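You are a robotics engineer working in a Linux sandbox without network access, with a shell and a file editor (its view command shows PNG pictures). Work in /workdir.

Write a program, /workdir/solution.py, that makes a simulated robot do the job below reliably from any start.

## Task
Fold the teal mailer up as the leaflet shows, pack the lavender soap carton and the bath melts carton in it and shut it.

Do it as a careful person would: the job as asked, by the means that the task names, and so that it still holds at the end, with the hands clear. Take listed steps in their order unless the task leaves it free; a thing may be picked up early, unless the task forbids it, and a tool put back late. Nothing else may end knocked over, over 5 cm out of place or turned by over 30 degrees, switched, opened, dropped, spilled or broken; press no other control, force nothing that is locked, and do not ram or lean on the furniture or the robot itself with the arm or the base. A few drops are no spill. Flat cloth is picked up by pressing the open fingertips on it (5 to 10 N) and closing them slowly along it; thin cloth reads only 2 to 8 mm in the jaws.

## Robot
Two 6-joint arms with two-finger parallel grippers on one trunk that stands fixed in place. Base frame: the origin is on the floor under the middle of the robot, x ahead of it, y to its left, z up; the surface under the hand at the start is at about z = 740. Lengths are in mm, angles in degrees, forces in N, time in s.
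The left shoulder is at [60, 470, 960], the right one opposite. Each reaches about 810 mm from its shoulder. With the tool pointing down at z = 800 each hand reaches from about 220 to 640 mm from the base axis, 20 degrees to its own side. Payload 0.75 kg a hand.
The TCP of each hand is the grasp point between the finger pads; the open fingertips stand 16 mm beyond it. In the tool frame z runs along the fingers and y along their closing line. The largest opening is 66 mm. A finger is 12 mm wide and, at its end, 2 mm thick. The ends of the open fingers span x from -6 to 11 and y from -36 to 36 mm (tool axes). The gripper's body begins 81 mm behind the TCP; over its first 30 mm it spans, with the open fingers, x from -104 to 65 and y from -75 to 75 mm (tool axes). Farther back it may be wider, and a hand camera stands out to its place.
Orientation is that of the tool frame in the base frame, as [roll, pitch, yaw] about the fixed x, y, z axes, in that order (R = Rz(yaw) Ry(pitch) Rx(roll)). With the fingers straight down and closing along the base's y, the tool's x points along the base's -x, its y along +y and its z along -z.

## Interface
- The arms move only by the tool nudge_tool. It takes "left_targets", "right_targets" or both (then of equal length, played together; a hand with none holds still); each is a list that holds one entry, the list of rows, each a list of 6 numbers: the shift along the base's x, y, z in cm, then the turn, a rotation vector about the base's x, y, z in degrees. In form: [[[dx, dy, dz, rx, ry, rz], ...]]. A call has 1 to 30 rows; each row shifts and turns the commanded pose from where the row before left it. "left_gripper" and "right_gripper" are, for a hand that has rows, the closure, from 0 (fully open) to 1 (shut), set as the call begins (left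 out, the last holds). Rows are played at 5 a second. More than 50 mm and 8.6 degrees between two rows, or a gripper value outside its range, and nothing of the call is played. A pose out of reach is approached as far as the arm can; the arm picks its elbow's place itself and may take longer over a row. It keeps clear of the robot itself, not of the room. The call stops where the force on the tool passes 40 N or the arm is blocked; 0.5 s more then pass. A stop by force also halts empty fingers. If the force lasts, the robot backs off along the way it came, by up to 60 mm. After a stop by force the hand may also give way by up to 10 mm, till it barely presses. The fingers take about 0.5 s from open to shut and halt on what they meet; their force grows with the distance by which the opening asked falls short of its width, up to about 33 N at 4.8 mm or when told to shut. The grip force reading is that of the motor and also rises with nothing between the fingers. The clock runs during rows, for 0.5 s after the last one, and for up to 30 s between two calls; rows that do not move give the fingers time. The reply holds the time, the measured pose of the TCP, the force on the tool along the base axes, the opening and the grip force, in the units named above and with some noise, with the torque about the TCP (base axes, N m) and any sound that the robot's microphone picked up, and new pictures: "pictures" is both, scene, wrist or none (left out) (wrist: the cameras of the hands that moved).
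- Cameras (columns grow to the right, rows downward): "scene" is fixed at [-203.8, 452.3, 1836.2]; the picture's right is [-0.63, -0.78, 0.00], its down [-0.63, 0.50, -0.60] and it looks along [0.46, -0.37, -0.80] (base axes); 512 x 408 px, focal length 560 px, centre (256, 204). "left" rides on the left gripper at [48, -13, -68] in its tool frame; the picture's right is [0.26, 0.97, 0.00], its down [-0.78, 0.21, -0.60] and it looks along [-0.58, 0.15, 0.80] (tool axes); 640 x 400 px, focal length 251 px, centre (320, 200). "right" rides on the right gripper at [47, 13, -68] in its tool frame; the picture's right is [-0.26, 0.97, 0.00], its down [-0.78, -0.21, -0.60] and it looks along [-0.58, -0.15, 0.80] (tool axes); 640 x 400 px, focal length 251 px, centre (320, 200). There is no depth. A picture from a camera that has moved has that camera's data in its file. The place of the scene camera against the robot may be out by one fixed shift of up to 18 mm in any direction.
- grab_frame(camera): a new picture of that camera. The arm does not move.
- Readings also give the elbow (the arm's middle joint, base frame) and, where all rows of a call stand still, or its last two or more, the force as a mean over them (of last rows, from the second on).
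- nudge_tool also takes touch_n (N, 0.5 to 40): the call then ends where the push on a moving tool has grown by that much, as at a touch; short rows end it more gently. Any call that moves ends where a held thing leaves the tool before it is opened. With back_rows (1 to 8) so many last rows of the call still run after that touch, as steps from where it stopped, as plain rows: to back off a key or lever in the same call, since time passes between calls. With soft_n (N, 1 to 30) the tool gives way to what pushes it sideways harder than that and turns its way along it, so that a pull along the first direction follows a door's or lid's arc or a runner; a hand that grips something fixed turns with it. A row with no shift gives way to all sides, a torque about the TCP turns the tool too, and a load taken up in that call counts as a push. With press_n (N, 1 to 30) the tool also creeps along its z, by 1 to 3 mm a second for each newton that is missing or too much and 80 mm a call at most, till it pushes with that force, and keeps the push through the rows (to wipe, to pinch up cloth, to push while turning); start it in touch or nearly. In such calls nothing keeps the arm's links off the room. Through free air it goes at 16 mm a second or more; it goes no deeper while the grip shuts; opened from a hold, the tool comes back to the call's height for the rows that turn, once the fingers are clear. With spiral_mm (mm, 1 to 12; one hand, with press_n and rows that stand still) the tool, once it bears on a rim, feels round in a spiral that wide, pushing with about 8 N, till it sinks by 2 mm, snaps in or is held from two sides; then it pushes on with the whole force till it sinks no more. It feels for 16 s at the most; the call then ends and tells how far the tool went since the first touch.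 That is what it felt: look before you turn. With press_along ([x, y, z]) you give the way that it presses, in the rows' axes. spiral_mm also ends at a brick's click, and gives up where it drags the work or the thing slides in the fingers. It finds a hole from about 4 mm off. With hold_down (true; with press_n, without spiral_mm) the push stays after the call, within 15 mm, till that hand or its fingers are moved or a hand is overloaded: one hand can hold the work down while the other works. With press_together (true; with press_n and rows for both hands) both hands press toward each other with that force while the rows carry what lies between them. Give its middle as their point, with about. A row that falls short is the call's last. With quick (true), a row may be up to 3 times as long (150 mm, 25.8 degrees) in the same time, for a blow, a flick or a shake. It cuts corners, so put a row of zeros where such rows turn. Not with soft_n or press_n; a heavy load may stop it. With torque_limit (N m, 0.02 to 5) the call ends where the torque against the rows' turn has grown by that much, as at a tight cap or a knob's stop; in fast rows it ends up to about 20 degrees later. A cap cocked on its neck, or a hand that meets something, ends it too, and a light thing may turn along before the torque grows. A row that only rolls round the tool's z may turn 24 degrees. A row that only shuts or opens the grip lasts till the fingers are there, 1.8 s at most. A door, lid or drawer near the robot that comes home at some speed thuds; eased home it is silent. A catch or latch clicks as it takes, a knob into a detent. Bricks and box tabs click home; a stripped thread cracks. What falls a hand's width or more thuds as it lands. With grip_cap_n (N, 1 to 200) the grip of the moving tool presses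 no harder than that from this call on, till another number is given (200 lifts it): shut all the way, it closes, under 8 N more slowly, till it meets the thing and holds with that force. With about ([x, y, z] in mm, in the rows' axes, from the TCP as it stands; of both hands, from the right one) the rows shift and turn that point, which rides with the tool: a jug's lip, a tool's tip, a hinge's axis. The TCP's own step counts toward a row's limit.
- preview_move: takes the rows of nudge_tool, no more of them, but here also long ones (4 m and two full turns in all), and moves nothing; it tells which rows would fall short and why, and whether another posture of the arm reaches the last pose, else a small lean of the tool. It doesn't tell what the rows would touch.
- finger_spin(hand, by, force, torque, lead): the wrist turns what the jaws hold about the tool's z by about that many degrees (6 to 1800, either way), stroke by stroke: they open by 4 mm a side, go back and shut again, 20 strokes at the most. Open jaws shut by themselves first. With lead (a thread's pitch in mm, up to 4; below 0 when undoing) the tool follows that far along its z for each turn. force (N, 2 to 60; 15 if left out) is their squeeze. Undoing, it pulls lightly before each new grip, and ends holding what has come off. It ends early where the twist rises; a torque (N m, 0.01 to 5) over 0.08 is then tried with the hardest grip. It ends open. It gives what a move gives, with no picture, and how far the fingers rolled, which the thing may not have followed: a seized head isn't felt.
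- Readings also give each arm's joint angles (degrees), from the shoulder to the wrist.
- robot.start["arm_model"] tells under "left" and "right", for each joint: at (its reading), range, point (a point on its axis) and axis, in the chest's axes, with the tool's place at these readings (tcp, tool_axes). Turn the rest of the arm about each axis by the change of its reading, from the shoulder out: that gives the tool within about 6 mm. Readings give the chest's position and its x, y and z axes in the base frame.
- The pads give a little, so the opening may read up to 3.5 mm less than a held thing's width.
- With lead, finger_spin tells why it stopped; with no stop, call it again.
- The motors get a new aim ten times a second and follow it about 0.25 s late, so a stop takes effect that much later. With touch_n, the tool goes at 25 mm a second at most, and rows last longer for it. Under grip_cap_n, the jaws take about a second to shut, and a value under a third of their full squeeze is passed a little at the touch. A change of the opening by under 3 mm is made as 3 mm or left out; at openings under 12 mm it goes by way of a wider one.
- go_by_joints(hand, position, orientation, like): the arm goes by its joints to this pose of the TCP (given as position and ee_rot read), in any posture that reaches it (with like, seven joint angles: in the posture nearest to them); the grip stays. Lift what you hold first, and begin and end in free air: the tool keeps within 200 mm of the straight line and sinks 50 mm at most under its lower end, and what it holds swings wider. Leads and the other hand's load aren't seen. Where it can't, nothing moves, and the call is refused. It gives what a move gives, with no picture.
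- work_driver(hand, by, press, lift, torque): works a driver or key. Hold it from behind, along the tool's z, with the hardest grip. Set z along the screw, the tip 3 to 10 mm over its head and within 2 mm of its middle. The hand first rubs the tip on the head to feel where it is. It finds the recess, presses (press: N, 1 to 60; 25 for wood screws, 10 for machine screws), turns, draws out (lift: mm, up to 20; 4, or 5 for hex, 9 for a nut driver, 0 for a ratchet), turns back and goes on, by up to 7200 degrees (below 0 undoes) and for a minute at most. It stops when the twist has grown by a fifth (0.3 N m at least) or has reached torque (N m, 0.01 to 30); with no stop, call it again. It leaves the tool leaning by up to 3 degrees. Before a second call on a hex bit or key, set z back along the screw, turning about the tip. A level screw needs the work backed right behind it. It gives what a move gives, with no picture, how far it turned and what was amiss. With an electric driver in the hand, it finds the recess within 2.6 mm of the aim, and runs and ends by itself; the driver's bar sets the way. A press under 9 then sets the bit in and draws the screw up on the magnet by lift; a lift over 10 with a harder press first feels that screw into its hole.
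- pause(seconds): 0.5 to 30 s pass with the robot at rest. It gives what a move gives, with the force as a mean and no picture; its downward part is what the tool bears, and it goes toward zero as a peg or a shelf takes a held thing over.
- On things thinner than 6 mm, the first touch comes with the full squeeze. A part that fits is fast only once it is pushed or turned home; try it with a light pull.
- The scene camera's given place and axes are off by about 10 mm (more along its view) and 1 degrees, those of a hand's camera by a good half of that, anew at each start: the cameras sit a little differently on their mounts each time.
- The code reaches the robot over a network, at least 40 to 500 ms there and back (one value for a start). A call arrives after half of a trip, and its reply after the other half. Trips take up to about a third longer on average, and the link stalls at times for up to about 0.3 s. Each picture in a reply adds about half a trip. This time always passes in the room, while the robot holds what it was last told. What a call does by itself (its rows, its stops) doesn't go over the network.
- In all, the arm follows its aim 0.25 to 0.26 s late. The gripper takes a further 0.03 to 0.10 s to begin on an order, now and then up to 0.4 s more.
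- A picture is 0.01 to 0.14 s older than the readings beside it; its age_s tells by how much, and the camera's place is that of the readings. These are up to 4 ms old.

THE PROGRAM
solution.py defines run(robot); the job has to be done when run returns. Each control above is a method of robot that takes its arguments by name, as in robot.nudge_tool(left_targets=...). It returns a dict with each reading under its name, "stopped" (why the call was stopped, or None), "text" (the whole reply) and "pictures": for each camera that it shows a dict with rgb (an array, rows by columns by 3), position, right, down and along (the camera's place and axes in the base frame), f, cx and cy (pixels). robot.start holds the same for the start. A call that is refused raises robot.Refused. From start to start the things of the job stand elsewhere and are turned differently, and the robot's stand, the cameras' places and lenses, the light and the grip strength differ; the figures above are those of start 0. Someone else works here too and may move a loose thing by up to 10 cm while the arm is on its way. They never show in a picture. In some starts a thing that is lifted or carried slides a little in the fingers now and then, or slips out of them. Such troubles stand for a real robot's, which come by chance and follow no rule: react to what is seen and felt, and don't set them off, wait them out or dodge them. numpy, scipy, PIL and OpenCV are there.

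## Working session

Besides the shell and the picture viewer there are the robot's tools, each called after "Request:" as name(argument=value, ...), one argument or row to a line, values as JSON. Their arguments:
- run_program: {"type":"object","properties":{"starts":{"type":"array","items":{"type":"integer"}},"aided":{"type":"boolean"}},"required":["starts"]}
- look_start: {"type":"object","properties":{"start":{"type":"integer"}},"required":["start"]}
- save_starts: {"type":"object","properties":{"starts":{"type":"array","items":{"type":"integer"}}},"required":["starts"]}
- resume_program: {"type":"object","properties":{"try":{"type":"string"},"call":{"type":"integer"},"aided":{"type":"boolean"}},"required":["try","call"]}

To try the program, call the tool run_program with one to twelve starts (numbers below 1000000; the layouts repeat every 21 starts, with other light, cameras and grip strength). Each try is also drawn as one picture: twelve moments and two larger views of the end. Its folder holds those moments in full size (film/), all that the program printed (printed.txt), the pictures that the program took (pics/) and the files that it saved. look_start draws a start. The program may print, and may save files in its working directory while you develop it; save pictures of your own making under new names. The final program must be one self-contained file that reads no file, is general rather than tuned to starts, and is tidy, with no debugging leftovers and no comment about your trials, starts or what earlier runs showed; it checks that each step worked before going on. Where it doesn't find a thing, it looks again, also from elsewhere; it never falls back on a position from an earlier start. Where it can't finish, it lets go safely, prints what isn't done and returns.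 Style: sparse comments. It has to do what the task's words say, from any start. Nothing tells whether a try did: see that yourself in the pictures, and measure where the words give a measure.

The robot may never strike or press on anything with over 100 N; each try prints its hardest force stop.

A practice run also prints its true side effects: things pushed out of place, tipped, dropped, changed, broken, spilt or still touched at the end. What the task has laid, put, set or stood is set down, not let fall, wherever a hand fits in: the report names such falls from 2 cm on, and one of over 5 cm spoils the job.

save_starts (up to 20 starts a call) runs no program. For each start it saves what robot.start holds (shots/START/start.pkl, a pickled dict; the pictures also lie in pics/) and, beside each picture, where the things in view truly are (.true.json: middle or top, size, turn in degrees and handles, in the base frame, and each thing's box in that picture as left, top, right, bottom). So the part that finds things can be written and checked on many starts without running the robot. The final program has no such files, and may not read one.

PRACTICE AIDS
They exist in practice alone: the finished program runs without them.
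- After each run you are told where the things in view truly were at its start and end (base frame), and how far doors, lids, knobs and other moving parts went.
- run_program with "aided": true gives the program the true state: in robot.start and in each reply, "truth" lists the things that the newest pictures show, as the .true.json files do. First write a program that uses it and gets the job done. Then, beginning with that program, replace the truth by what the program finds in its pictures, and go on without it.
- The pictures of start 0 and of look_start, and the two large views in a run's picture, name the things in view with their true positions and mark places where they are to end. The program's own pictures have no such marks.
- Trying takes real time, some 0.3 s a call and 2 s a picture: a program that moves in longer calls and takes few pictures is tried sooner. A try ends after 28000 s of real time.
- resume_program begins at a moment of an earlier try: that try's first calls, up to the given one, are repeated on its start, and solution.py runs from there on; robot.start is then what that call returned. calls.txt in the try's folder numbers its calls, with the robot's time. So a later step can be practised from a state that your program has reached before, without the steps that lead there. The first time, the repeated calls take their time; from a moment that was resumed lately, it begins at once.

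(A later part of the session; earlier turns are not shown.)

```bash
cd /workdir; ls runs/003_start3 runs/003_start3/*/; cut -c1-330 runs/003_start3/printed.txt; head -5 runs/003_start3/calls.txt
```

```text
runs/003_start3:
calls.txt
film
film.png
pics
printed.txt
solution.py

runs/003_start3/film/:
00_0s.png
01_6s.png
02_6s.png
03_12s.png
04_18s.png
05_24s.png
06_24s.png
07_28s.png
08_35s.png
09_41s.png
10_41s.png
11_45s.png

runs/003_start3/pics/:
000_left.json
000_left.png
000_right.json
000_right.png
000_scene.json
000_scene.png
032_right.json
032_right.png
032_scene.json
032_scene.png
034_right.json
034_right.png
034_scene.json
034_scene.png
044_left.json
044_left.png
['Refused', 'start']
dict_keys(['stopped', 'text', 'time', 'left_position', 'left_ee_rot', 'left_force', 'left_torque', 'left_gripper_width', 'left_grip_force', 'left_joint angles', 'left_elbow', 'right_position', 'right_ee_rot', 'right_force', 'right_torque', 'right_gripper_width', 'right_grip_force', 'right_joint angles', 'right_elbow', 'chest pos
[{"name": "teal mailer", "centre": [303.0, 68.0, 741.0], "size": [186.0, 113.0, 3.0], "yaw": -90.0, "tilt": 0, "foot_top_z": [740.0, 743.0]}, {"name": "lavender soap carton", "centre": [456.0, 439.0, 749.0], "size": [52.0, 76.0, 19.0], "yaw": -54.0, "tilt": 0, "foot_top_z": [740.0, 759.0]}, {"name": "teal mailer inside", "top": 
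0.0 None [346.7, -56.1, 986.6] [-178.9, -0.8, -179.6] [0.1, 0.1, 0.0] 66.0
0.9 None [346.9, -56.2, 986.6] [-178.8, -0.7, -179.6] [1.2, 0.1, 0.4] 66.0
1.9 None [346.9, -56.2, 986.6] [-178.8, -0.7, -179.6] [0.1, 0.1, -0.3] 66.0
2.8 None [346.8, -56.2, 986.6] [-178.8, -0.7, -179.6] [0.1, 1.1, 0.1] 66.0
time: 2.8
left_position: [343.1, 322.2, 1072.3]
left_ee_rot: [179.5, -1.0, 179.8]
left_force: [-1.7, 0.4, -0.5]
left_mean force: [-0.21, -0.01, -0.39]
left_torque: [0.04, 0.01, 0.0]
left_gripper_width: 66.0
left_grip_force: 0.0
left_joint angles: [27.5, -6.9, 0.0, 95.5, 0.0, 92.5, 27.3]
left_elbow: [81.0, 458.9, 1265.0]
right_position: [346.8, -56.2, 986.6]
right_ee_rot: [-178.8, -0.7, -179.6]
right_force: [0.1, 1.1, 0.1]
right_mean force: [0.54, 0.77, 0.56]
right_torque: [-0.01, -0.01, 0.06]
right_gripper_width: 66.0
right_grip_force: 0.0
right_joint angles: [55.3, 31.7, 0.0, 57.9, 0.0, 91.8, 54.8]
right_elbow: [178.9, -299.0, 1184.1]
right joints allow a turn about the tool's z of: [120.0, -230.0]
chest position: [-0.1, -0.0, 959.8]
chest axes: [[1.0, 0.0, 0.0], [0.0, 1.0, 0.0], [0.0, 0.0, 1.0]]
dict_keys(['stopped', 'text', 'time', 'left_position', 'left_ee_rot', 'left_force', 'left_mean force', 'left_torque', 'left_gripper_width', 'left_grip_force', 'left_joint angles', 'left_elbow', 'right_position', 'right_ee_rot', 'right_force', 'right_mean force', 'right_torque', 'right_gripper_width', 'right_grip_force', 'right_j
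3.8 None [346.8, -56.4, 987.8] [-178.8, -0.7, -179.6] [-3.5, -4.0, -1.5] 66.0
4.8 None [347.7, -55.9, 988.1] [-178.9, -0.7, -179.7] [-2.8, -4.5, -2.0] 66.0
5.8 None [349.2, -56.5, 988.0] [-178.9, -0.7, -179.7] [-4.0, -4.7, -2.0] 66.0
6.8 None [352.0, -56.6, 988.3] [-179.0, -0.6, -179.7] [-3.4, -4.8, -1.0] 66.0
7.8 None [353.3, -55.5, 988.3] [-178.9, -0.7, -179.7] [-3.7, -4.4, -1.3] 66.0
8.8 None [355.7, -56.5, 988.7] [-178.9, -0.7, -179.7] [-3.3, -4.0, -0.9] 66.0
9.8 None [356.0, -56.2, 988.7] [-179.0, -0.6, -179.7] [0.9, 0.5, 0.0] 66.0
10.7 None [356.5, -55.6, 987.8] [-179.1, -0.5, -179.7] [1.1, 1.9, 0.8] 66.0
11.7 None [355.8, -56.4, 985.8] [-178.9, -0.7, -179.7] [3.2, 2.4, 1.6] 66.0
12.7 None [353.8, -56.0, 983.7] [-178.7, -0.8, -179.5] [1.9, 4.5, 1.4] 66.0
13.7 None [352.3, -55.8, 982.4] [-178.5, -0.9, -179.5] [3.0, 3.1, 1.6] 66.0
14.7 None [349.4, -56.4, 979.9] [-178.3, -1.1, -179.5] [5.2, 5.6, 1.9] 66.0
15.7 None [349.5, -56.0, 979.9] [-178.4, -1.0, -179.5] [4.1, 4.8, 1.4] 66.0
16.6 None [349.5, -56.2, 977.0] [-178.4, -1.0, -179.6] [4.3, 4.4, 1.9] 66.0
17.6 None [348.9, -56.8, 974.0] [-178.3, -1.1, -179.6] [3.8, 4.8, 1.6] 66.0
18.6 None [349.0, -56.5, 972.4] [-178.4, -1.0, -179.6] [3.6, 5.0, 1.7] 66.0
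19.6 None [348.6, -56.1, 972.4] [-178.5, -1.0, -179.6] [2.9, 2.5, -0.2] 66.0
20.6 None [348.1, -56.4, 969.7] [-178.4, -1.0, -179.6] [2.9, 5.2, 0.7] 66.0
21.6 None [347.5, -57.5, 969.7] [-178.1, -1.2, -179.6] [-1.1, -1.7, -1.4] 66.0
22.6 None [347.2, -57.8, 970.2] [-178.0, -1.3, -179.6] [0.6, -1.1, -1.8] 66.0
23.5 None [347.2, -57.3, 973.5] [-178.1, -1.2, -179.6] [-1.0, -1.4, -1.5] 66.0
24.5 None [347.3, -56.9, 976.4] [-178.2, -1.1, -179.6] [-1.5, -1.6, -1.6] 66.0
25.5 None [347.3, -56.9, 976.8] [-178.2, -1.1, -179.6] [0.2, 1.0, -1.0] 66.0
26.5 None [346.8, -57.9, 978.3] [-178.0, -1.3, -179.6] [-0.9, -0.9, -1.1] 66.0
28.3 None [346.8, -57.6, 896.4] [-179.5, -0.2, -179.5] [0.5, 1.2, 2.2] 0.0
time: 28.3
left_position: [343.5, 322.2, 1072.6]
left_ee_rot: [179.6, -0.9, 179.8]
left_force: [-0.5, 0.0, -0.1]
left_torque: [0.0, -0.02, 0.02]
left_gripper_width: 66.0
left_grip_force: 0.0
left_joint angles: [27.5, -6.8, 0.0, 95.4, 0.1, 92.5, 27.3]
left_elbow: [81.0, 458.9, 1265.0]
right_position: [346.8, -57.6, 896.4]
right_ee_rot: [-179.5, -0.2, -179.5]
right_force: [0.5, 1.2, 2.2]
right_torque: [-0.05, 0.03, -0.02]
right_gripper_width: 0.0
right_grip_force: 26.1
right_joint angles: [55.2, 33.5, 0.0, 72.2, -0.1, 74.8, 54.7]
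right_elbow: [182.9, -292.9, 1176.9]
right joints allow a turn about the tool's z of: [120.0, -230.0]
chest position: [-0.1, -0.0, 959.8]
chest axes: [[1.0, 0.0, 0.0], [0.0, 1.0, 0.0], [0.0, 0.0, 1.0]]
{'stopped': None, 'text': 'right hand would fall short: row 2, 3 (row 2: joint 2 at its end (1 is at the shoulder); short by 2.0 mm and 15.0 degrees; another posture of the arm reaches the last pose)', 'right hand would fall short': 'row 2, 3 (row 2: joint 2 at its end (1 is at the shoulder); short by 2.0 mm and 15.0 degrees; an
35.4 stopped in row 15 (right hand): the force on the tool changed by as much as was asked; the commanded pose now lies on the row's line, as far along as the tool got [346.3, -57.3, 760.6] [-179.6, -0.1, -179.5] [0.2, 0.2, 2.6] 0.0
time: 35.4
left_position: [343.5, 322.2, 1072.7]
left_ee_rot: [179.6, -0.9, 179.8]
left_force: [1.1, -0.4, 0.4]
left_torque: [-0.01, -0.03, -0.02]
left_gripper_width: 66.0
left_grip_force: 0.1
left_joint angles: [27.5, -6.8, 0.0, 95.4, 0.1, 92.5, 27.3]
left_elbow: [81.0, 458.9, 1265.0]
right_position: [346.3, -57.3, 760.6]
right_ee_rot: [-179.6, -0.1, -179.5]
right_force: [0.2, 0.2, 2.6]
right_torque: [0.02, 0.1, 0.0]
right_gripper_width: 0.0
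right_grip_force: 25.6
right_joint angles: [55.3, 45.4, 0.0, 78.7, -0.1, 56.3, 54.7]
right_elbow: [205.9, -260.0, 1127.8]
right joints allow a turn about the tool's z of: [120.0, -230.0]
chest position: [-0.2, -0.0, 959.8]
chest axes: [[1.0, 0.0, 0.0001], [0.0, 1.0, 0.0], [-0.0001, 0.0, 1.0]]
stopped in row 15 (right hand): the force on the tool changed by as much as was asked; the commanded pose now lies on the row's line, as far along as the tool got
36.9 None [346.3, -57.3, 760.6] [-179.6, -0.1, -179.4] [1.1, 0.5, 1.2] 0.0
37.9 None [346.5, -57.1, 760.6] [-179.7, 0.0, -179.4] [-0.9, -0.6, 3.8] 0.0
38.9 None [346.8, -56.8, 760.6] [-179.8, 0.0, -179.4] [-2.1, -3.0, 5.7] 0.0
39.9 None [347.2, -56.0, 760.3] [-179.9, 0.2, -179.4] [-3.7, -2.9, 9.9] 0.0
40.9 None [347.6, -55.5, 760.3] [179.9, 0.3, -179.4] [-2.8, -3.9, 12.9] 0.0
41.9 None [348.2, -55.1, 760.4] [179.8, 0.4, -179.4] [-3.6, -5.6, 15.7] 0.0
42.8 None [348.5, -54.6, 760.4] [179.6, 0.5, -179.4] [-4.2, -7.9, 19.2] 0.0
44.6 None [344.9, -60.5, 831.1] [-178.5, -0.8, -179.4] [0.0, 0.0, -1.7] 0.0
dict_keys(['stopped', 'text', 'taken', 'truth', 'pictures'])
taken
[{"name": "teal mailer", "centre": [305.0, 70.0, 742.0], "size": [186.0, 113.0, 3.0], "yaw": -90.0, "tilt": 0, "foot_top_z": [740.0, 743.0]}, {"name": "lavender soap carton", "centre": [456.0, 439.0, 749.0], "size": [52.0, 76.0, 19.0], "yaw": -54.0, "tilt": 0, "foot_top_z": [740.0, 759.0]}, {"name": "teal mailer inside", "top": 
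1 0.9 s nudge_tool
2 1.9 s nudge_tool
3 2.8 s nudge_tool
4 3.8 s nudge_tool
5 4.8 s nudge_tool
```

View /workdir/runs/003_start3/film.png

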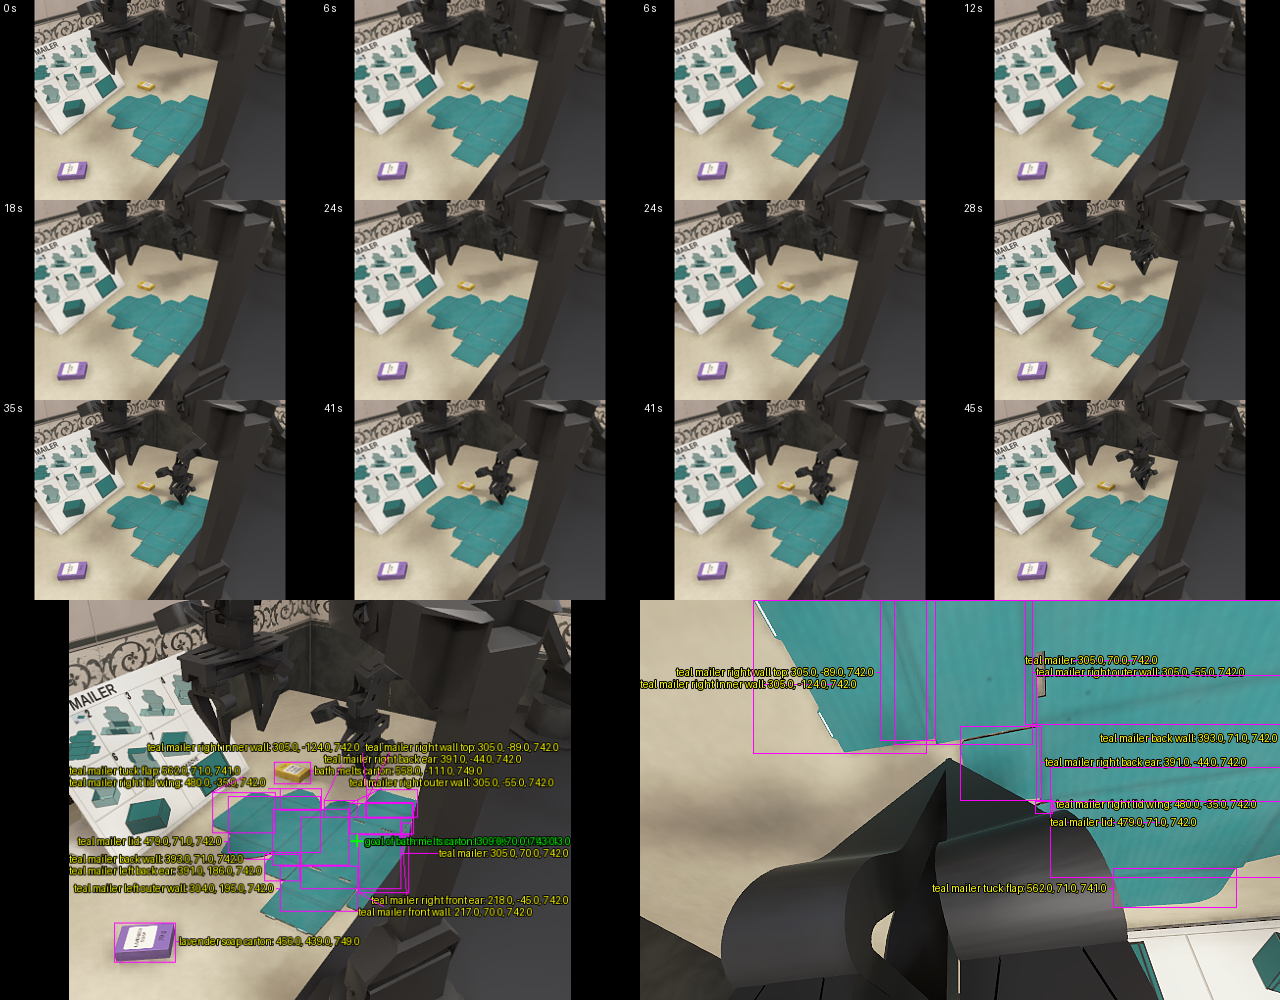

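```bash
cd /workdir; python3 -c "
from PIL import Image
W=Image.new('RGB',(1280,1100))
p='runs/003_start3/pics/'
W.paste(Image.open(p+'034_right.png'),(0,0))
W.paste(Image.open(p+'000_right.png'),(640,0))
W.paste(Image.open(p+'034_scene.png').crop((200,80,360,255)).resize((640,700),Image.LANCZOS),(0,400))
W.paste(Image.open(p+'000_scene.png').crop((90,0,250,175)).resize((640,700),Image.LANCZOS),(640,400))
W.save('tmp/c.png')"; cat runs/003_start3/pics/034_right.json; python3 -c "
from PIL import Image; print(Image.open('/workdir/runs/003_start3/film/08_35s.png').size)"
```

```text
{"position": [299.3, -46.0, 828.0], "right": [0.2475, 0.9689, -0.0081], "down": [0.7792, -0.194, 0.596], "along": [0.5758, -0.1538, -0.803], "f": 251.0, "cx": 320.0, "cy": 200.0, "age_s": 0.047}(640, 400)
```

View /workdir/tmp/c.png

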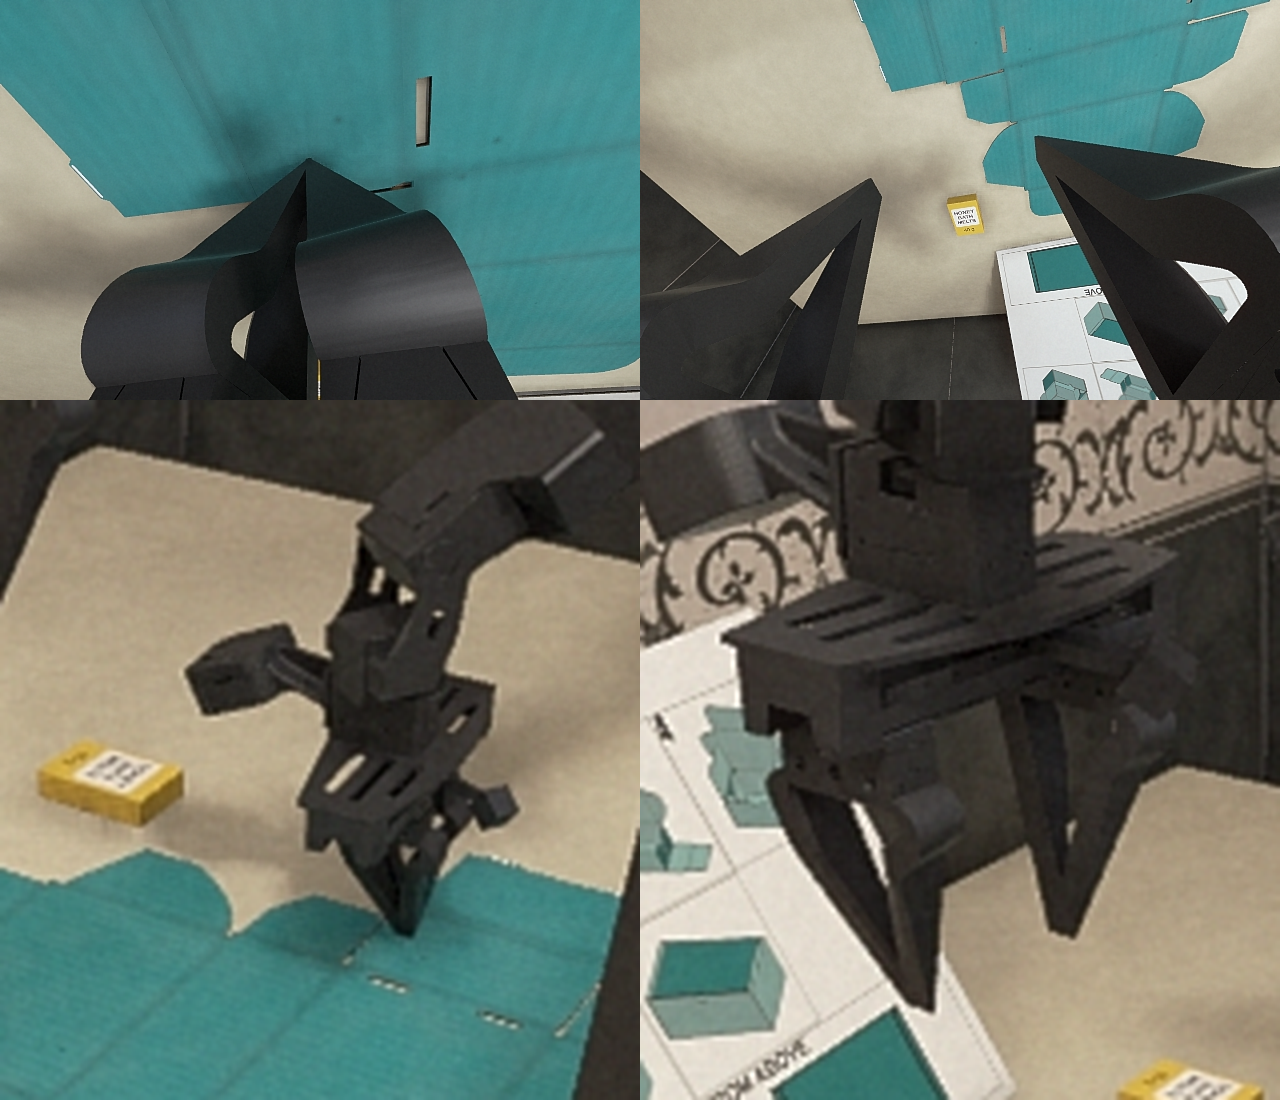

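```bash
cd /workdir; mkdir -p dev; cat > dev/lib0.py <<'E'
import numpy as np, json, pickle
from scipy.spatial.transform import Rotation as Rot
np.set_printoptions(precision=1,suppress=True,linewidth=200)
A=lambda *a: np.array(a,float)
def unit(v): v=np.asarray(v,float); return v/np.linalg.norm(v)
def rot(axis,deg): return Rot.from_rotvec(unit(axis)*np.radians(deg)).as_matrix()
X,Y,Z=np.eye(3)
DOWN=np.array([[-1,0,0],[0,1,0],[0,0,-1.]])
class Bot:
    def __init__(s,robot):
        s.robot=robot; s.take(robot.start); s.cmd={h:(s.p[h].copy(),s.R[h].copy()) for h in s.p}; s.log=[]
    def take(s,r):
        s.r=r
        s.p={h:np.array(r[h+'_position']) for h in('left','right')}
        s.R={h:Rot.from_euler('xyz',r[h+'_ee_rot'],degrees=True).as_matrix() for h in('left','right')}
        s.T={x['name'].replace('teal mailer ',''):x for x in r.get('truth',[])}
    def tip(s,h,t=(0,0,16)): return s.p[h]+s.R[h]@A(*t)
    def go(s,step=12,turn=5,tip=(0,0,16),grip={},n=None,**kw):
        paths={h:kw.pop(h) for h in('left','right') if h in kw}
        t=A(*tip); cur={h:s.cmd[h] for h in paths}; rows={h:[] for h in paths}; poses={h:[s.cmd[h]] for h in paths}
        for i in range(len(next(iter(paths.values())))):
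            seg={}; m=n or 1
            for h in paths:
                p0,R0=cur[h]; q,R1=paths[h][i]; R1=R0 if R1 is None else R1; q0=p0+R0@t; q=q0 if q is None else np.asarray(q,float)
                w=Rot.from_matrix(R1@R0.T).as_rotvec(); seg[h]=(q0,q,R0,w)
                m=max(m,int(np.ceil(np.linalg.norm(q-q0)/step)),int(np.ceil(np.degrees(np.linalg.norm(w))/turn)))
            for h,(q0,q,R0,w) in seg.items():
                for k in range(1,m+1):
                    R=Rot.from_rotvec(w*k/m).as_matrix()@R0; p=q0+(q-q0)*k/m-R@t
                    rows[h].append([*((p-cur[h][0])/10),*np.degrees(w/m)]); cur[h]=(p,R); poses[h].append(cur[h])
        N=len(next(iter(rows.values()))); pics=kw.pop('pictures',None)
        for a in range(0,N,30):
            k=dict(kw)
            for h in rows:
                k[h+'_targets']=[[[float(v) for v in r] for r in rows[h][a:a+30]]]
                if h in grip: k[h+'_gripper']=grip[h]
            if pics and a+30>=N: k['pictures']=pics
            r=s.robot.nudge_tool(**k); s.take(r)
            if r['stopped']:
                print('STOP',r['stopped'][:150])
                for h in rows:
                    P=np.array([p for p,_ in poses[h][a:a+31]]); j=int(np.argmin(np.linalg.norm(P-s.p[h],axis=1))); s.cmd[h]=poses[h][a+j]
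                return False
            for h in rows: s.cmd[h]=poses[h][min(N,a+30)]
        return True
    def ang(s,*names):
        return ' '.join(f"{n}={s.T[n]['now']:.0f}" for n in names if n in s.T)
    def show(s,tag,h,*names):
        m=s.T.get('teal mailer',{})
        print(f"{s.r['time']:.0f} {tag} tip{s.tip(h)} F{np.array(s.r[h+'_force'])} g{s.r[h+'_gripper_width']:.0f} | box {m.get('centre')} {m.get('yaw')} t{m.get('tilt')} |",s.ang(*names),[v for k,v in s.r.items() if 'sound' in k or 'hear' in k] or '')
E
cat > dev/e2.py <<'E'
def run(robot):
    b=Bot(robot)
    N=['right outer wall','right wall top','right inner wall']
    RL=rot(X,-35)@DOWN
    RR=rot(X,45)@DOWN
    b.go(left=[(A(303,90,800),RL)],right=[(A(303,-185,790),RR)],grip={'left':1,'right':1},step=25,pictures='both')
    b.go(left=[(A(303,90,735),RL)],right=[(A(303,-185,733),RR)],step=8,pictures='both')
    b.show('L','left'); b.show('down','right',*N)
    for y in (-170,-160,-155,-150,-145):
        b.go(right=[(A(303,y,733),RR)]); b.show('in','right',*N)
    b.go(right=[(None,None)],pictures='both')
    for y,z in ((-143,740),(-141,746),(-139,752),(-136,760),(-130,770),(-120,780),(-105,790),(-85,795),(-65,795),(-45,790)):
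        b.go(right=[(A(303,y,z),RR)],step=5,pictures='scene'); b.show('up','right',*N)
    b.go(right=[(A(303,-180,790),RR)],pictures='both'); b.show('back','right',*N)
    for i in range(3):
        b.take(robot.pause(seconds=10)); b.show('wait','right',*N)
E
cat > dev/mont.py <<'E'
import sys,glob,os
from PIL import Image,ImageDraw
# usage: mont.py cols scale crop|- files...
cols=int(sys.argv[1]); sc=float(sys.argv[2]); crop=None if sys.argv[3]=='-' else tuple(map(int,sys.argv[3].split(',')))
ims=[]
for f in sys.argv[4:]:
    im=Image.open(f).convert('RGB')
    if crop and 'scene' in f: im=im.crop(crop)
    im=im.resize((int(im.width*sc),int(im.height*sc)),Image.LANCZOS); ImageDraw.Draw(im).text((3,3),os.path.basename(f)[:-4],fill=(255,0,0)); ims.append(im)
w=max(i.width for i in ims); h=max(i.height for i in ims)
W=Image.new('RGB',(w*cols,h*((len(ims)+cols-1)//cols)))
for k,im in enumerate(ims): W.paste(im,(k%cols*w,k//cols*h))
W.save('/workdir/tmp/m.png')
E
cat dev/lib0.py dev/e2.py > solution.py
```

```text
(no output)
```

Request:
run_program(
  starts=[3],
  aided=true,
)

```text
start 3: the program ran to its end; ended at 65 s after 22 calls; force stops 1, the hardest at 47 N; side effects: gift box is still touched; picture: runs/004_start3/film.png
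truly, at the start (base frame, mm): teal mailer middle [303.0, 68.0, 741.0], turned -90.0 degrees; lavender soap carton middle [456.0, 439.0, 749.0], turned -54.0 degrees; teal mailer inside top [307.0, 68.0, 743.0], turned -90.0 degrees; bath melts carton middle [558.0, -111.0, 749.0], turned 90.0 degrees; teal mailer right back ear middle [390.0, -47.0, 741.0], turned to 0.0 degrees (shut 90.0, open 0.0); teal mailer right outer wall middle [303.0, -57.0, 741.0], turned to -0.0 degrees (shut 90.0, open 0.0); teal mailer right wall top middle [303.0, -92.0, 741.0], turned to 0.0 degrees (shut 90.0, open 0.0); teal mailer right inner wall middle [303.0, -126.0, 741.0], turned to 0.0 degrees (shut 90.0, open 0.0); teal mailer right lid wing middle [478.0, -37.0, 741.0], turned to 0.0 degrees (shut 90.0, open 0.0); teal mailer back wall middle [391.0, 68.0, 741.0], turned to -0.0 degrees (shut 90.0, open 0.0); teal mailer right front ear middle [216.0, -47.0, 741.0], turned to -0.0 degrees (shut 90.0, open 0.0); teal mailer lid middle [477.0, 68.0, 741.0], turned to -0.0 degrees (shut 90.0, open 0.0); teal mailer front wall middle [215.0, 68.0, 741.0], turned to 0.0 degrees (shut 90.0, open 0.0); teal mailer left inner wall middle [303.0, 262.0, 741.0], turned to 0.0 degrees (shut 90.0, open 0.0); teal mailer left wall top middle [303.0, 228.0, 741.0], turned to 0.0 degrees (shut 90.0, open 0.0); teal mailer left back ear middle [389.0, 183.0, 741.0], turned to 0.0 degrees (shut 90.0, open 0.0)
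truly, at the end (base frame, mm): teal mailer middle [308.0, 62.0, 741.0], turned -90.0 degrees; lavender soap carton middle [456.0, 439.0, 749.0], turned -54.0 degrees; teal mailer inside top [312.0, 62.0, 743.0], turned -90.0 degrees; bath melts carton middle [558.0, -111.0, 749.0], turned 90.0 degrees; teal mailer left outer wall middle [308.0, 187.0, 742.0], turned to 0.0 degrees (shut 90.0, open 0.0); teal mailer front wall middle [221.0, 62.0, 742.0], turned to 0.0 degrees (shut 90.0, open 0.0); teal mailer right inner wall middle [309.0, -132.0, 742.0], turned to -0.0 degrees (shut 90.0, open 0.0); teal mailer back wall middle [397.0, 62.0, 741.0], turned to -0.0 degrees (shut 90.0, open 0.0); teal mailer left front ear middle [221.0, 177.0, 742.0], turned to 0.0 degrees (shut 90.0, open 0.0); teal mailer left wall top middle [308.0, 222.0, 742.0], turned to -0.0 degrees (shut 90.0, open 0.0); teal mailer left back ear middle [395.0, 177.0, 742.0], turned to 0.0 degrees (shut 90.0, open 0.0); teal mailer right wall top middle [309.0, -98.0, 742.0], turned to 0.0 degrees (shut 90.0, open 0.0); teal mailer right outer wall middle [309.0, -63.0, 742.0], turned to 0.0 degrees (shut 90.0, open 0.0); teal mailer left inner wall middle [308.0, 256.0, 742.0], turned to -0.0 degrees (shut 90.0, open 0.0); teal mailer right front ear middle [222.0, -53.0, 742.0], turned to 0.0 degrees (shut 90.0, open 0.0); teal mailer right back ear middle [396.0, -53.0, 742.0], turned to 0.0 degrees (shut 90.0, open 0.0)
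truly, parts that move: teal mailer right back ear turns from 90 (shut) to 0 (open) degrees: 0 at the start, 0 to 0 on the way, 0 at the end; teal mailer right outer wall turns from 90 (shut) to 0 (open) degrees: -0 at the start, -0 to 0.1 on the way, 0 at the end; teal mailer right wall top turns from 90 (shut) to 0 (open) degrees: 0 at the start, -0.1 to 0 on the way, 0 at the end; teal mailer right inner wall turns from 90 (shut) to 0 (open) degrees: 0 at the start, 0 to 0 on the way, -0 at the end; teal mailer right lid wing turns from 90 (shut) to 0 (open) degrees: 0 at the start, 0 to 0 on the way, 0 at the end; teal mailer back wall turns from 90 (shut) to 0 (open) degrees: -0 at the start, -0 to -0 on the way, -0 at the end; teal mailer right front ear turns from 90 (shut) to 0 (open) degrees: -0 at the start, -0 to -0 on the way, 0 at the end; teal mailer lid turns from 90 (shut) to 0 (open) degrees: -0 at the start, -0 to -0 on the way, -0 at the end
right hand): the force on the tool passed its limit at 47 N (the readings are from after the stop); the commanded pose is now the me
11 in tip[ 303.7 -170.   740.8] F[2.5 1.2 1.5] g0 | box [309.0, 62.0, 741.0] -89.0 t0 | right outer wall=0 right wall top=0 right inner wall=-0 
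12 in tip[ 303.8 -169.9  740.6] F[ 0.8 -4.6  4.1] g0 | box [309.0, 62.0, 741.0] -89.0 t0 | right outer wall=0 right wall top=0 right inner wall=-0 
15 up tip[ 299.2 -165.5  743.2] F[ 0.  -0.6 -1.1] g0 | box [308.0, 62.0, 741.0] -90.0 t0 | right outer wall=0 right wall top=0 right inner wall=-0 
16 up tip[ 298.4 -163.   748.4] F[-0.9 -0.2 -1.6] g0 | box [308.0, 62.0, 741.0] -90.0 t0 | right outer wall=0 right wall top=0 right inner wall=-0 
17 up tip[ 298.3 -160.3  754.2] F[ 0.5 -0.4 -2.7] g0 | box [308.0, 62.0, 741.0] -90.0 t0 | right outer wall=0 right wall top=0 right inner wall=-0 
19 up tip[ 298.6 -158.5  761.9] F[-0.8 -0.3 -2.8] g0 | box [308.0, 62.0, 741.0] -90.0 t0 | right outer wall=0 right wall top=0 right inner wall=-0 
20 up tip[ 298.3 -153.   771.4] F[-0.7 -0.8 -2.5] g0 | box [308.0, 62.0, 741.0] -90.0 t0 | right outer wall=0 right wall top=0 right inner wall=-0 
22 up tip[ 298.6 -142.5  780.8] F[-0.4 -0.6 -1.8] g0 | box [308.0, 62.0, 741.0] -90.0 t0 | right outer wall=0 right wall top=0 right inner wall=-0 
24 up tip[ 299.3 -127.6  789.5] F[-1.3 -1.3 -2.1] g0 | box [308.0, 62.0, 741.0] -90.0 t0 | right outer wall=0 right wall top=0 right inner wall=-0 
26 up tip[ 299.3 -107.1  797.3] F[-0.6 -1.5 -0.5] g0 | box [308.0, 62.0, 741.0] -90.0 t0 | right outer wall=0 right wall top=0 right inner wall=-0 
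27 up tip[301.4 -86.  801.9] F[-1.9 -2.5  1.1] g0 | box [308.0, 62.0, 741.0] -90.0 t0 | right outer wall=0 right wall top=0 right inner wall=-0 
29 up tip[300.2 -65.7 795.7] F[-0.7 -2.2  1.4] g0 | box [308.0, 62.0, 741.0] -90.0 t0 | right outer wall=0 right wall top=0 right inner wall=-0 
32 back tip[ 302.4 -193.7  794.7] F[ 2.4  0.9 -2.3] g0 | box [308.0, 62.0, 741.0] -90.0 t0 | right outer wall=0 right wall top=0 right inner wall=-0 
44 wait tip[ 301.4 -194.7  795.2] F[ 1.2  0.6 -1.9] g0 | box [308.0, 62.0, 741.0] -90.0 t0 | right outer wall=0 right wall top=0 right inner wall=-0 
54 wait tip[ 301.2 -194.9  795.6] F[ 0.5  0.4 -1.1] g0 | box [308.0, 62.0, 741.0] -90.0 t0 | right outer wall=0 right wall top=0 right inner wall=-0 
65 wait tip[ 301.3 -195.   796. ] F[ 0.5  1.2 -0.3] g0 | box [308.0, 62.0, 741.0] -90.0 t0 | right outer wall=0 right wall top=0 right inner wall=-0
```

```bash
cd /workdir; d=$(ls -d runs/* | tail -1); cat $d/printed.txt; ls $d/pics/*.png | xargs -n1 basename | tr '\n' ' '
```

```text
6 L tip[305.5  87.7 751.2] F[-4.7  8.7 24.2] g0 | box [307.0, 60.0, 741.0] -90.0 t0 |  
6 down tip[ 299.3 -186.5  741.3] F[-1.5 -1.   1.8] g0 | box [307.0, 60.0, 741.0] -90.0 t0 | right outer wall=0 right wall top=-0 right inner wall=-0 
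8 in tip[ 298.7 -174.2  740.8] F[-4.7 -6.   5.8] g0 | box [307.0, 60.0, 741.0] -90.0 t0 | right outer wall=0 right wall top=-0 right inner wall=-0 
9 in tip[ 299.  -173.9  740.4] F[ -9.3 -21.   20. ] g0 | box [307.0, 60.0, 741.0] -90.0 t0 | right outer wall=0 right wall top=-0 right inner wall=-0 
10 in tip[ 300.7 -172.7  740.8] F[-12.3 -26.7  24.9] g0 | box [308.0, 61.0, 741.0] -90.0 t0 | right outer wall=0 right wall top=-0 right inner wall=-0 
STOP stopped in row 1 (right hand): the force on the tool passed its limit at 47 N (the readings are from after the stop); the commanded pose is now the me
11 in tip[ 303.7 -170.   740.8] F[2.5 1.2 1.5] g0 | box [309.0, 62.0, 741.0] -89.0 t0 | right outer wall=0 right wall top=0 right inner wall=-0 
12 in tip[ 303.8 -169.9  740.6] F[ 0.8 -4.6  4.1] g0 | box [309.0, 62.0, 741.0] -89.0 t0 | right outer wall=0 right wall top=0 right inner wall=-0 
15 up tip[ 299.2 -165.5  743.2] F[ 0.  -0.6 -1.1] g0 | box [308.0, 62.0, 741.0] -90.0 t0 | right outer wall=0 right wall top=0 right inner wall=-0 
16 up tip[ 298.4 -163.   748.4] F[-0.9 -0.2 -1.6] g0 | box [308.0, 62.0, 741.0] -90.0 t0 | right outer wall=0 right wall top=0 right inner wall=-0 
17 up tip[ 298.3 -160.3  754.2] F[ 0.5 -0.4 -2.7] g0 | box [308.0, 62.0, 741.0] -90.0 t0 | right outer wall=0 right wall top=0 right inner wall=-0 
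19 up tip[ 298.6 -158.5  761.9] F[-0.8 -0.3 -2.8] g0 | box [308.0, 62.0, 741.0] -90.0 t0 | right outer wall=0 right wall top=0 right inner wall=-0 
20 up tip[ 298.3 -153.   771.4] F[-0.7 -0.8 -2.5] g0 | box [308.0, 62.0, 741.0] -90.0 t0 | right outer wall=0 right wall top=0 right inner wall=-0 
22 up tip[ 298.6 -142.5  780.8] F[-0.4 -0.6 -1.8] g0 | box [308.0, 62.0, 741.0] -90.0 t0 | right outer wall=0 right wall top=0 right inner wall=-0 
24 up tip[ 299.3 -127.6  789.5] F[-1.3 -1.3 -2.1] g0 | box [308.0, 62.0, 741.0] -90.0 t0 | right outer wall=0 right wall top=0 right inner wall=-0 
26 up tip[ 299.3 -107.1  797.3] F[-0.6 -1.5 -0.5] g0 | box [308.0, 62.0, 741.0] -90.0 t0 | right outer wall=0 right wall top=0 right inner wall=-0 
27 up tip[301.4 -86.  801.9] F[-1.9 -2.5  1.1] g0 | box [308.0, 62.0, 741.0] -90.0 t0 | right outer wall=0 right wall top=0 right inner wall=-0 
29 up tip[300.2 -65.7 795.7] F[-0.7 -2.2  1.4] g0 | box [308.0, 62.0, 741.0] -90.0 t0 | right outer wall=0 right wall top=0 right inner wall=-0 
32 back tip[ 302.4 -193.7  794.7] F[ 2.4  0.9 -2.3] g0 | box [308.0, 62.0, 741.0] -90.0 t0 | right outer wall=0 right wall top=0 right inner wall=-0 
44 wait tip[ 301.4 -194.7  795.2] F[ 1.2  0.6 -1.9] g0 | box [308.0, 62.0, 741.0] -90.0 t0 | right outer wall=0 right wall top=0 right inner wall=-0 
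54 wait tip[ 301.2 -194.9  795.6] F[ 0.5  0.4 -1.1] g0 | box [308.0, 62.0, 741.0] -90.0 t0 | right outer wall=0 right wall top=0 right inner wall=-0 
65 wait tip[ 301.3 -195.   796. ] F[ 0.5  1.2 -0.3] g0 | box [308.0, 62.0, 741.0] -90.0 t0 | right outer wall=0 right wall top=0 right inner wall=-0 
000_left.png 000_right.png 000_scene.png 001_left.png 001_right.png 001_scene.png 002_left.png 002_right.png 002_scene.png 009_right.png 009_scene.png 010_scene.png 011_scene.png 012_scene.png 013_scene.png 014_scene.png 015_scene.png 016_scene.png 017_scene.png 018_scene.png 019_scene.png 020_right.png 020_scene.png 
```

```bash
cd /workdir; p=runs/004_start3/pics; python3 dev/mont.py 2 1 - $p/002_right.png $p/009_right.png $p/002_left.png $p/009_scene.png
```

```text
(no output)
```

View /workdir/tmp/m.png

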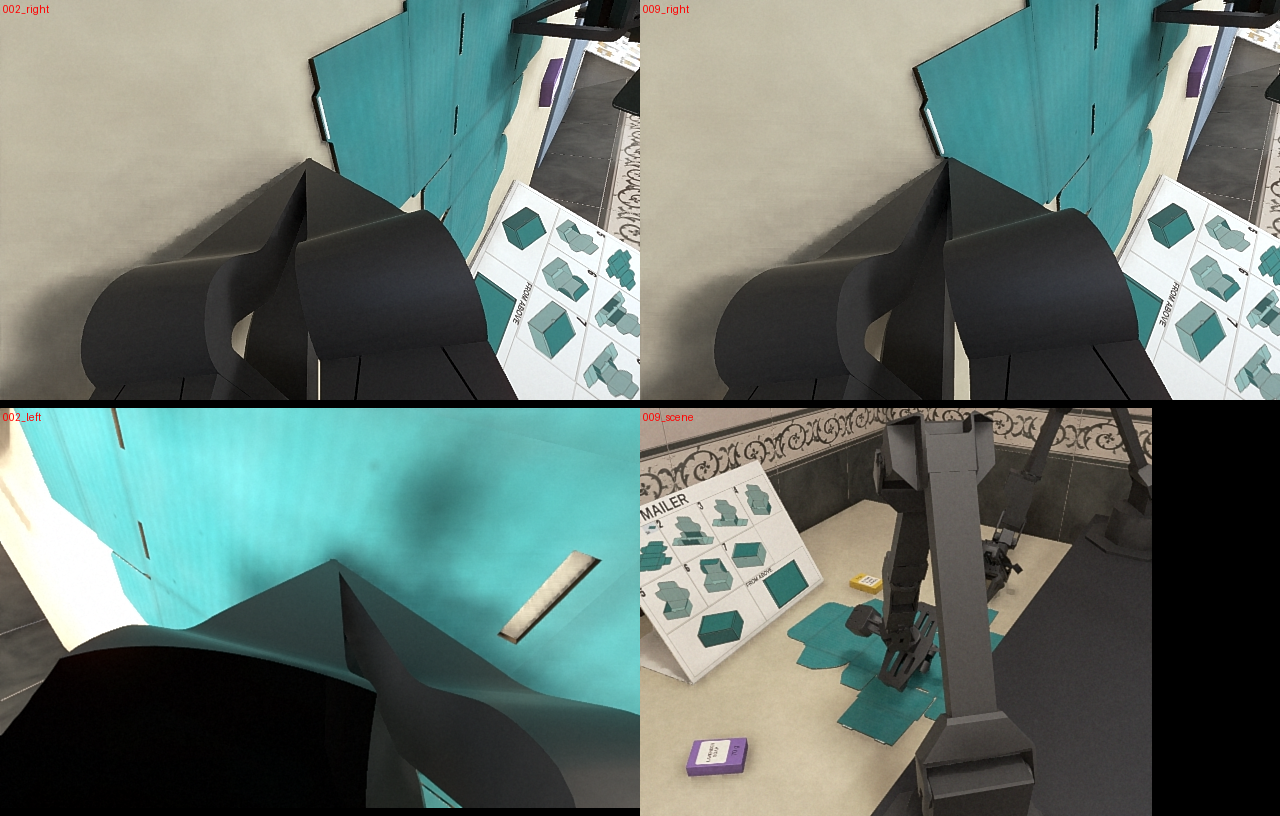

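```bash
cd /workdir; python3 - <<'E'
s=open('dev/lib0.py').read()
s=s.replace("class Bot:","def print(*a):\n    open('log.txt','a').write(' '.join(str(x) for x in a)+'\\n')\nclass Bot:")
open('dev/lib0.py','w').write(s)
E
cat > dev/e2.py <<'E'
def run(robot):
    b=Bot(robot)
    N=['right outer wall','right wall top','right inner wall']
    RL=rot(X,-35)@DOWN
    RR=rot(X,45)@DOWN
    b.go(left=[(A(303,90,800),RL)],right=[(A(320,-195,790),RR)],grip={'left':1,'right':1},step=25,pictures='both')
    b.go(left=[(A(303,90,742),RL)],right=[(A(320,-195,735),RR)],step=8,pictures='both')
    b.show('L','left'); b.show('down','right',*N)
    y0=b.T['teal mailer']['centre'][1]-60
    for y in (-175,-170,-165):
        b.go(right=[(A(320,y+y0,735),RR)]); b.show('in','right',*N)
    for y,z in ((-163,740),(-161,746),(-159,752),(-155,760),(-148,770),(-138,780),(-120,790),(-100,795),(-80,795)):
        b.go(right=[(A(320,y+y0,z),RR)],step=5,pictures='wrist'); b.show('up','right',*N)
    b.go(right=[(A(320,-190,770),RR)],pictures='both'); b.show('back','right',*N)
    for i in range(2):
        b.take(robot.pause(seconds=10)); b.show('wait','right',*N)
    for y in (-60,-40,-20,0):
        b.go(right=[(A(320,-150,770),RR),(A(320,y+y0,785),RR)],step=8,pictures='wrist'); b.show('push','right',*N)
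        b.go(right=[(A(320,-190,775),RR)],pictures='wrist'); b.show('back','right',*N)
    b.take(robot.pause(seconds=20)); b.show('wait','right',*N)
E
cat dev/lib0.py dev/e2.py > solution.py
```

```text
(no output)
```

Request:
run_program(
  starts=[3],
  aided=true,
)

```text
start 3: the program ran to its end; ended at 106 s after 26 calls; force stops 0; side effects: gift box is still touched; picture: runs/005_start3/film.png
truly, at the start (base frame, mm): teal mailer middle [303.0, 68.0, 741.0], turned -90.0 degrees; lavender soap carton middle [456.0, 439.0, 749.0], turned -54.0 degrees; teal mailer inside top [307.0, 68.0, 743.0], turned -90.0 degrees; bath melts carton middle [558.0, -111.0, 749.0], turned 90.0 degrees; teal mailer right back ear middle [390.0, -47.0, 741.0], turned to 0.0 degrees (shut 90.0, open 0.0); teal mailer right outer wall middle [303.0, -57.0, 741.0], turned to -0.0 degrees (shut 90.0, open 0.0); teal mailer right wall top middle [303.0, -92.0, 741.0], turned to 0.0 degrees (shut 90.0, open 0.0); teal mailer right inner wall middle [303.0, -126.0, 741.0], turned to 0.0 degrees (shut 90.0, open 0.0); teal mailer right lid wing middle [478.0, -37.0, 741.0], turned to 0.0 degrees (shut 90.0, open 0.0); teal mailer back wall middle [391.0, 68.0, 741.0], turned to -0.0 degrees (shut 90.0, open 0.0); teal mailer right front ear middle [216.0, -47.0, 741.0], turned to -0.0 degrees (shut 90.0, open 0.0); teal mailer lid middle [477.0, 68.0, 741.0], turned to -0.0 degrees (shut 90.0, open 0.0); teal mailer front wall middle [215.0, 68.0, 741.0], turned to 0.0 degrees (shut 90.0, open 0.0); teal mailer left inner wall middle [303.0, 262.0, 741.0], turned to 0.0 degrees (shut 90.0, open 0.0); teal mailer left wall top middle [303.0,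 228.0, 741.0], turned to 0.0 degrees (shut 90.0, open 0.0); teal mailer left back ear middle [389.0, 183.0, 741.0], turned to 0.0 degrees (shut 90.0, open 0.0)
truly, at the end (base frame, mm): teal mailer middle [307.0, 61.0, 741.0], turned -90.0 degrees; lavender soap carton middle [456.0, 439.0, 749.0], turned -54.0 degrees; teal mailer inside top [311.0, 61.0, 743.0], turned -90.0 degrees; bath melts carton middle [558.0, -111.0, 749.0], turned 90.0 degrees; teal mailer right inner wall middle [307.0, -133.0, 741.0], turned to 0.0 degrees (shut 90.0, open 0.0); teal mailer left outer wall middle [306.0, 186.0, 742.0], turned to 0.0 degrees (shut 90.0, open 0.0); teal mailer front wall middle [219.0, 61.0, 742.0], turned to 0.0 degrees (shut 90.0, open 0.0); teal mailer back wall middle [395.0, 62.0, 741.0], turned to -0.0 degrees (shut 90.0, open 0.0); teal mailer left front ear middle [219.0, 176.0, 742.0], turned to 0.0 degrees (shut 90.0, open 0.0); teal mailer right wall top middle [307.0, -99.0, 741.0], turned to -0.0 degrees (shut 90.0, open 0.0); teal mailer left wall top middle [306.0, 221.0, 742.0], turned to -0.0 degrees (shut 90.0, open 0.0); teal mailer left back ear middle [393.0, 177.0, 742.0], turned to 0.0 degrees (shut 90.0, open 0.0); teal mailer right outer wall middle [307.0, -64.0, 741.0], turned to 0.0 degrees (shut 90.0, open 0.0); teal mailer left inner wall middle [306.0, 255.0, 742.0], turned to -0.0 degrees (shut 90.0, open 0.0); teal mailer right back ear middle [394.0, -53.0, 742.0], turned to 0.0 degrees (shut 90.0, open 0.0); teal mailer right front ear middle [220.0, -54.0, 742.0], turned to 0.0 degrees (shut 90.0, open 0.0)
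truly, parts that move: teal mailer right back ear turns from 90 (shut) to 0 (open) degrees: 0 at the start, 0 to 0 on the way, 0 at the end; teal mailer right outer wall turns from 90 (shut) to 0 (open) degrees: -0 at the start, -0 to -0 on the way, 0 at the end; teal mailer right wall top turns from 90 (shut) to 0 (open) degrees: 0 at the start, 0 to 0 on the way, -0 at the end; teal mailer right inner wall turns from 90 (shut) to 0 (open) degrees: 0 at the start, 0 to 0 on the way, 0 at the end; teal mailer right lid wing turns from 90 (shut) to 0 (open) degrees: 0 at the start, 0 to 0 on the way, 0 at the end; teal mailer back wall turns from 90 (shut) to 0 (open) degrees: -0 at the start, -0 to -0 on the way, -0 at the end; teal mailer right front ear turns from 90 (shut) to 0 (open) degrees: -0 at the start, -0 to -0 on the way, 0 at the end; teal mailer lid turns from 90 (shut) to 0 (open) degrees: -0 at the start, -0 to -0 on the way, -0 at the end
```

```bash
cd /workdir; d=$(ls -d runs/* | tail -1); ls $d; cat $d/log.txt | sed 's/right //g'; ls $d/pics/*.png | xargs -n1 basename | tr '\n' ' '
```

```text
calls.txt
film
film.png
log.txt
pics
printed.txt
solution.py
6 L tip[303.4  91.4 750.8] F[-2.9  5.3 14.7] g0 | box [305.0, 64.0, 741.0] -90.0 t0 |  
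6 down tip[ 315.7 -195.9  742.5] F[-1.7 -0.7  1.7] g0 | box [305.0, 64.0, 741.0] -90.0 t0 | outer wall=0 wall top=-0 inner wall=-0 
8 in tip[ 315.1 -173.   741.8] F[-1.2 -1.2  1.7] g0 | box [306.0, 63.0, 741.0] -90.0 t0 | outer wall=0 wall top=-0 inner wall=-0 
9 in tip[ 316.1 -168.4  742.6] F[-2.5 -1.3  1.6] g0 | box [306.0, 63.0, 741.0] -90.0 t0 | outer wall=0 wall top=-0 inner wall=-0 
10 in tip[ 316.8 -163.9  742.3] F[-2.  -1.3  2.1] g0 | box [306.0, 63.0, 741.0] -90.0 t0 | outer wall=0 wall top=-0 inner wall=-0 
11 up tip[ 315.6 -163.2  742.2] F[-0.4 -0.4  0. ] g0 | box [306.0, 63.0, 741.0] -90.0 t0 | outer wall=-0 wall top=-0 inner wall=-0 
13 up tip[ 315.5 -161.7  746.8] F[-0.1 -1.1 -2. ] g0 | box [306.0, 63.0, 741.0] -90.0 t0 | outer wall=0 wall top=-0 inner wall=-0 
14 up tip[ 315.3 -160.3  752.1] F[-0.9 -0.7 -2.4] g0 | box [306.0, 63.0, 741.0] -90.0 t0 | outer wall=0 wall top=-0 inner wall=-0 
15 up tip[ 314.1 -156.8  759.2] F[ 0.  -0.4 -2.9] g0 | box [306.0, 63.0, 741.0] -90.0 t0 | outer wall=0 wall top=-0 inner wall=-0 
17 up tip[ 314.  -151.   768.5] F[-0.4 -1.4 -2.1] g0 | box [306.0, 63.0, 741.0] -90.0 t0 | outer wall=0 wall top=-0 inner wall=-0 
18 up tip[ 314.5 -140.   777.4] F[-0.7 -0.1 -2.1] g0 | box [306.0, 63.0, 741.0] -90.0 t0 | outer wall=0 wall top=-0 inner wall=-0 
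20 up tip[ 315.3 -122.9  787.3] F[-0.2 -0.5 -2.3] g0 | box [306.0, 62.0, 741.0] -90.0 t0 | outer wall=0 wall top=-0 inner wall=0 
22 up tip[ 315.7 -102.7  794.5] F[-1.5 -0.9 -0.9] g0 | box [306.0, 62.0, 741.0] -90.0 t0 | outer wall=0 wall top=-0 inner wall=0 
24 up tip[317.7 -81.8 799.6] F[-2.2 -2.4 -0.1] g0 | box [306.0, 62.0, 741.0] -90.0 t0 | outer wall=0 wall top=-0 inner wall=0 
27 back tip[ 317.5 -189.1  774.1] F[ 0.7  1.  -2.8] g0 | box [306.0, 62.0, 741.0] -90.0 t0 | outer wall=0 wall top=-0 inner wall=0 
38 wait tip[ 316.5 -189.3  774.7] F[ 1.1  0.8 -1.5] g0 | box [306.0, 62.0, 741.0] -90.0 t0 | outer wall=0 wall top=-0 inner wall=0 
49 wait tip[ 316.1 -189.9  775.3] F[ 0.8  1.1 -2.2] g0 | box [306.0, 62.0, 741.0] -90.0 t0 | outer wall=0 wall top=-0 inner wall=0 
53 push tip[316.6 -62.7 787.5] F[-2.2 -2.9  1. ] g0 | box [306.0, 62.0, 741.0] -90.0 t0 | outer wall=0 wall top=-0 inner wall=0 
56 back tip[ 317.1 -190.5  778.4] F[ 1.6  2.  -3.1] g0 | box [306.0, 62.0, 741.0] -90.0 t0 | outer wall=0 wall top=-0 inner wall=0 
61 push tip[317.3 -42.5 787.9] F[-2.2 -2.7  1.2] g0 | box [306.0, 62.0, 741.0] -90.0 t0 | outer wall=0 wall top=-0 inner wall=0 
65 back tip[ 318.8 -189.9  776.9] F[ 2.5  1.7 -2.6] g0 | box [306.0, 62.0, 741.0] -90.0 t0 | outer wall=0 wall top=-0 inner wall=0 
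70 push tip[316.1 -22.  788.3] F[-1.9 -2.7  0.7] g0 | box [306.0, 62.0, 741.0] -90.0 t0 | outer wall=0 wall top=-0 inner wall=0 
74 back tip[ 317.4 -188.7  778.8] F[ 2.   1.8 -1.9] g0 | box [306.0, 62.0, 741.0] -90.0 t0 | outer wall=0 wall top=-0 inner wall=0 
80 push tip[318.3  -0.4 788.7] F[-1.8 -3.9  1.4] g0 | box [307.0, 62.0, 741.0] -90.0 t0 | outer wall=0 wall top=-0 inner wall=0 
85 back tip[ 317.1 -188.   779.7] F[ 2.5  1.2 -2.2] g0 | box [307.0, 61.0, 741.0] -90.0 t0 | outer wall=0 wall top=-0 inner wall=0 
106 wait tip[ 316.2 -189.1  780.9] F[ 1.   0.9 -0.9] g0 | box [307.0, 61.0, 741.0] -90.0 t0 | outer wall=0 wall top=-0 inner wall=0 
000_left.png 000_right.png 000_scene.png 001_left.png 001_right.png 001_scene.png 002_left.png 002_right.png 002_scene.png 006_right.png 007_right.png 009_right.png 010_right.png 011_right.png 012_right.png 014_right.png 015_right.png 016_right.png 018_right.png 018_scene.png 023_right.png 024_right.png 026_right.png 028_right.png 029_right.png 031_right.png 032_right.png 034_right.png 
```

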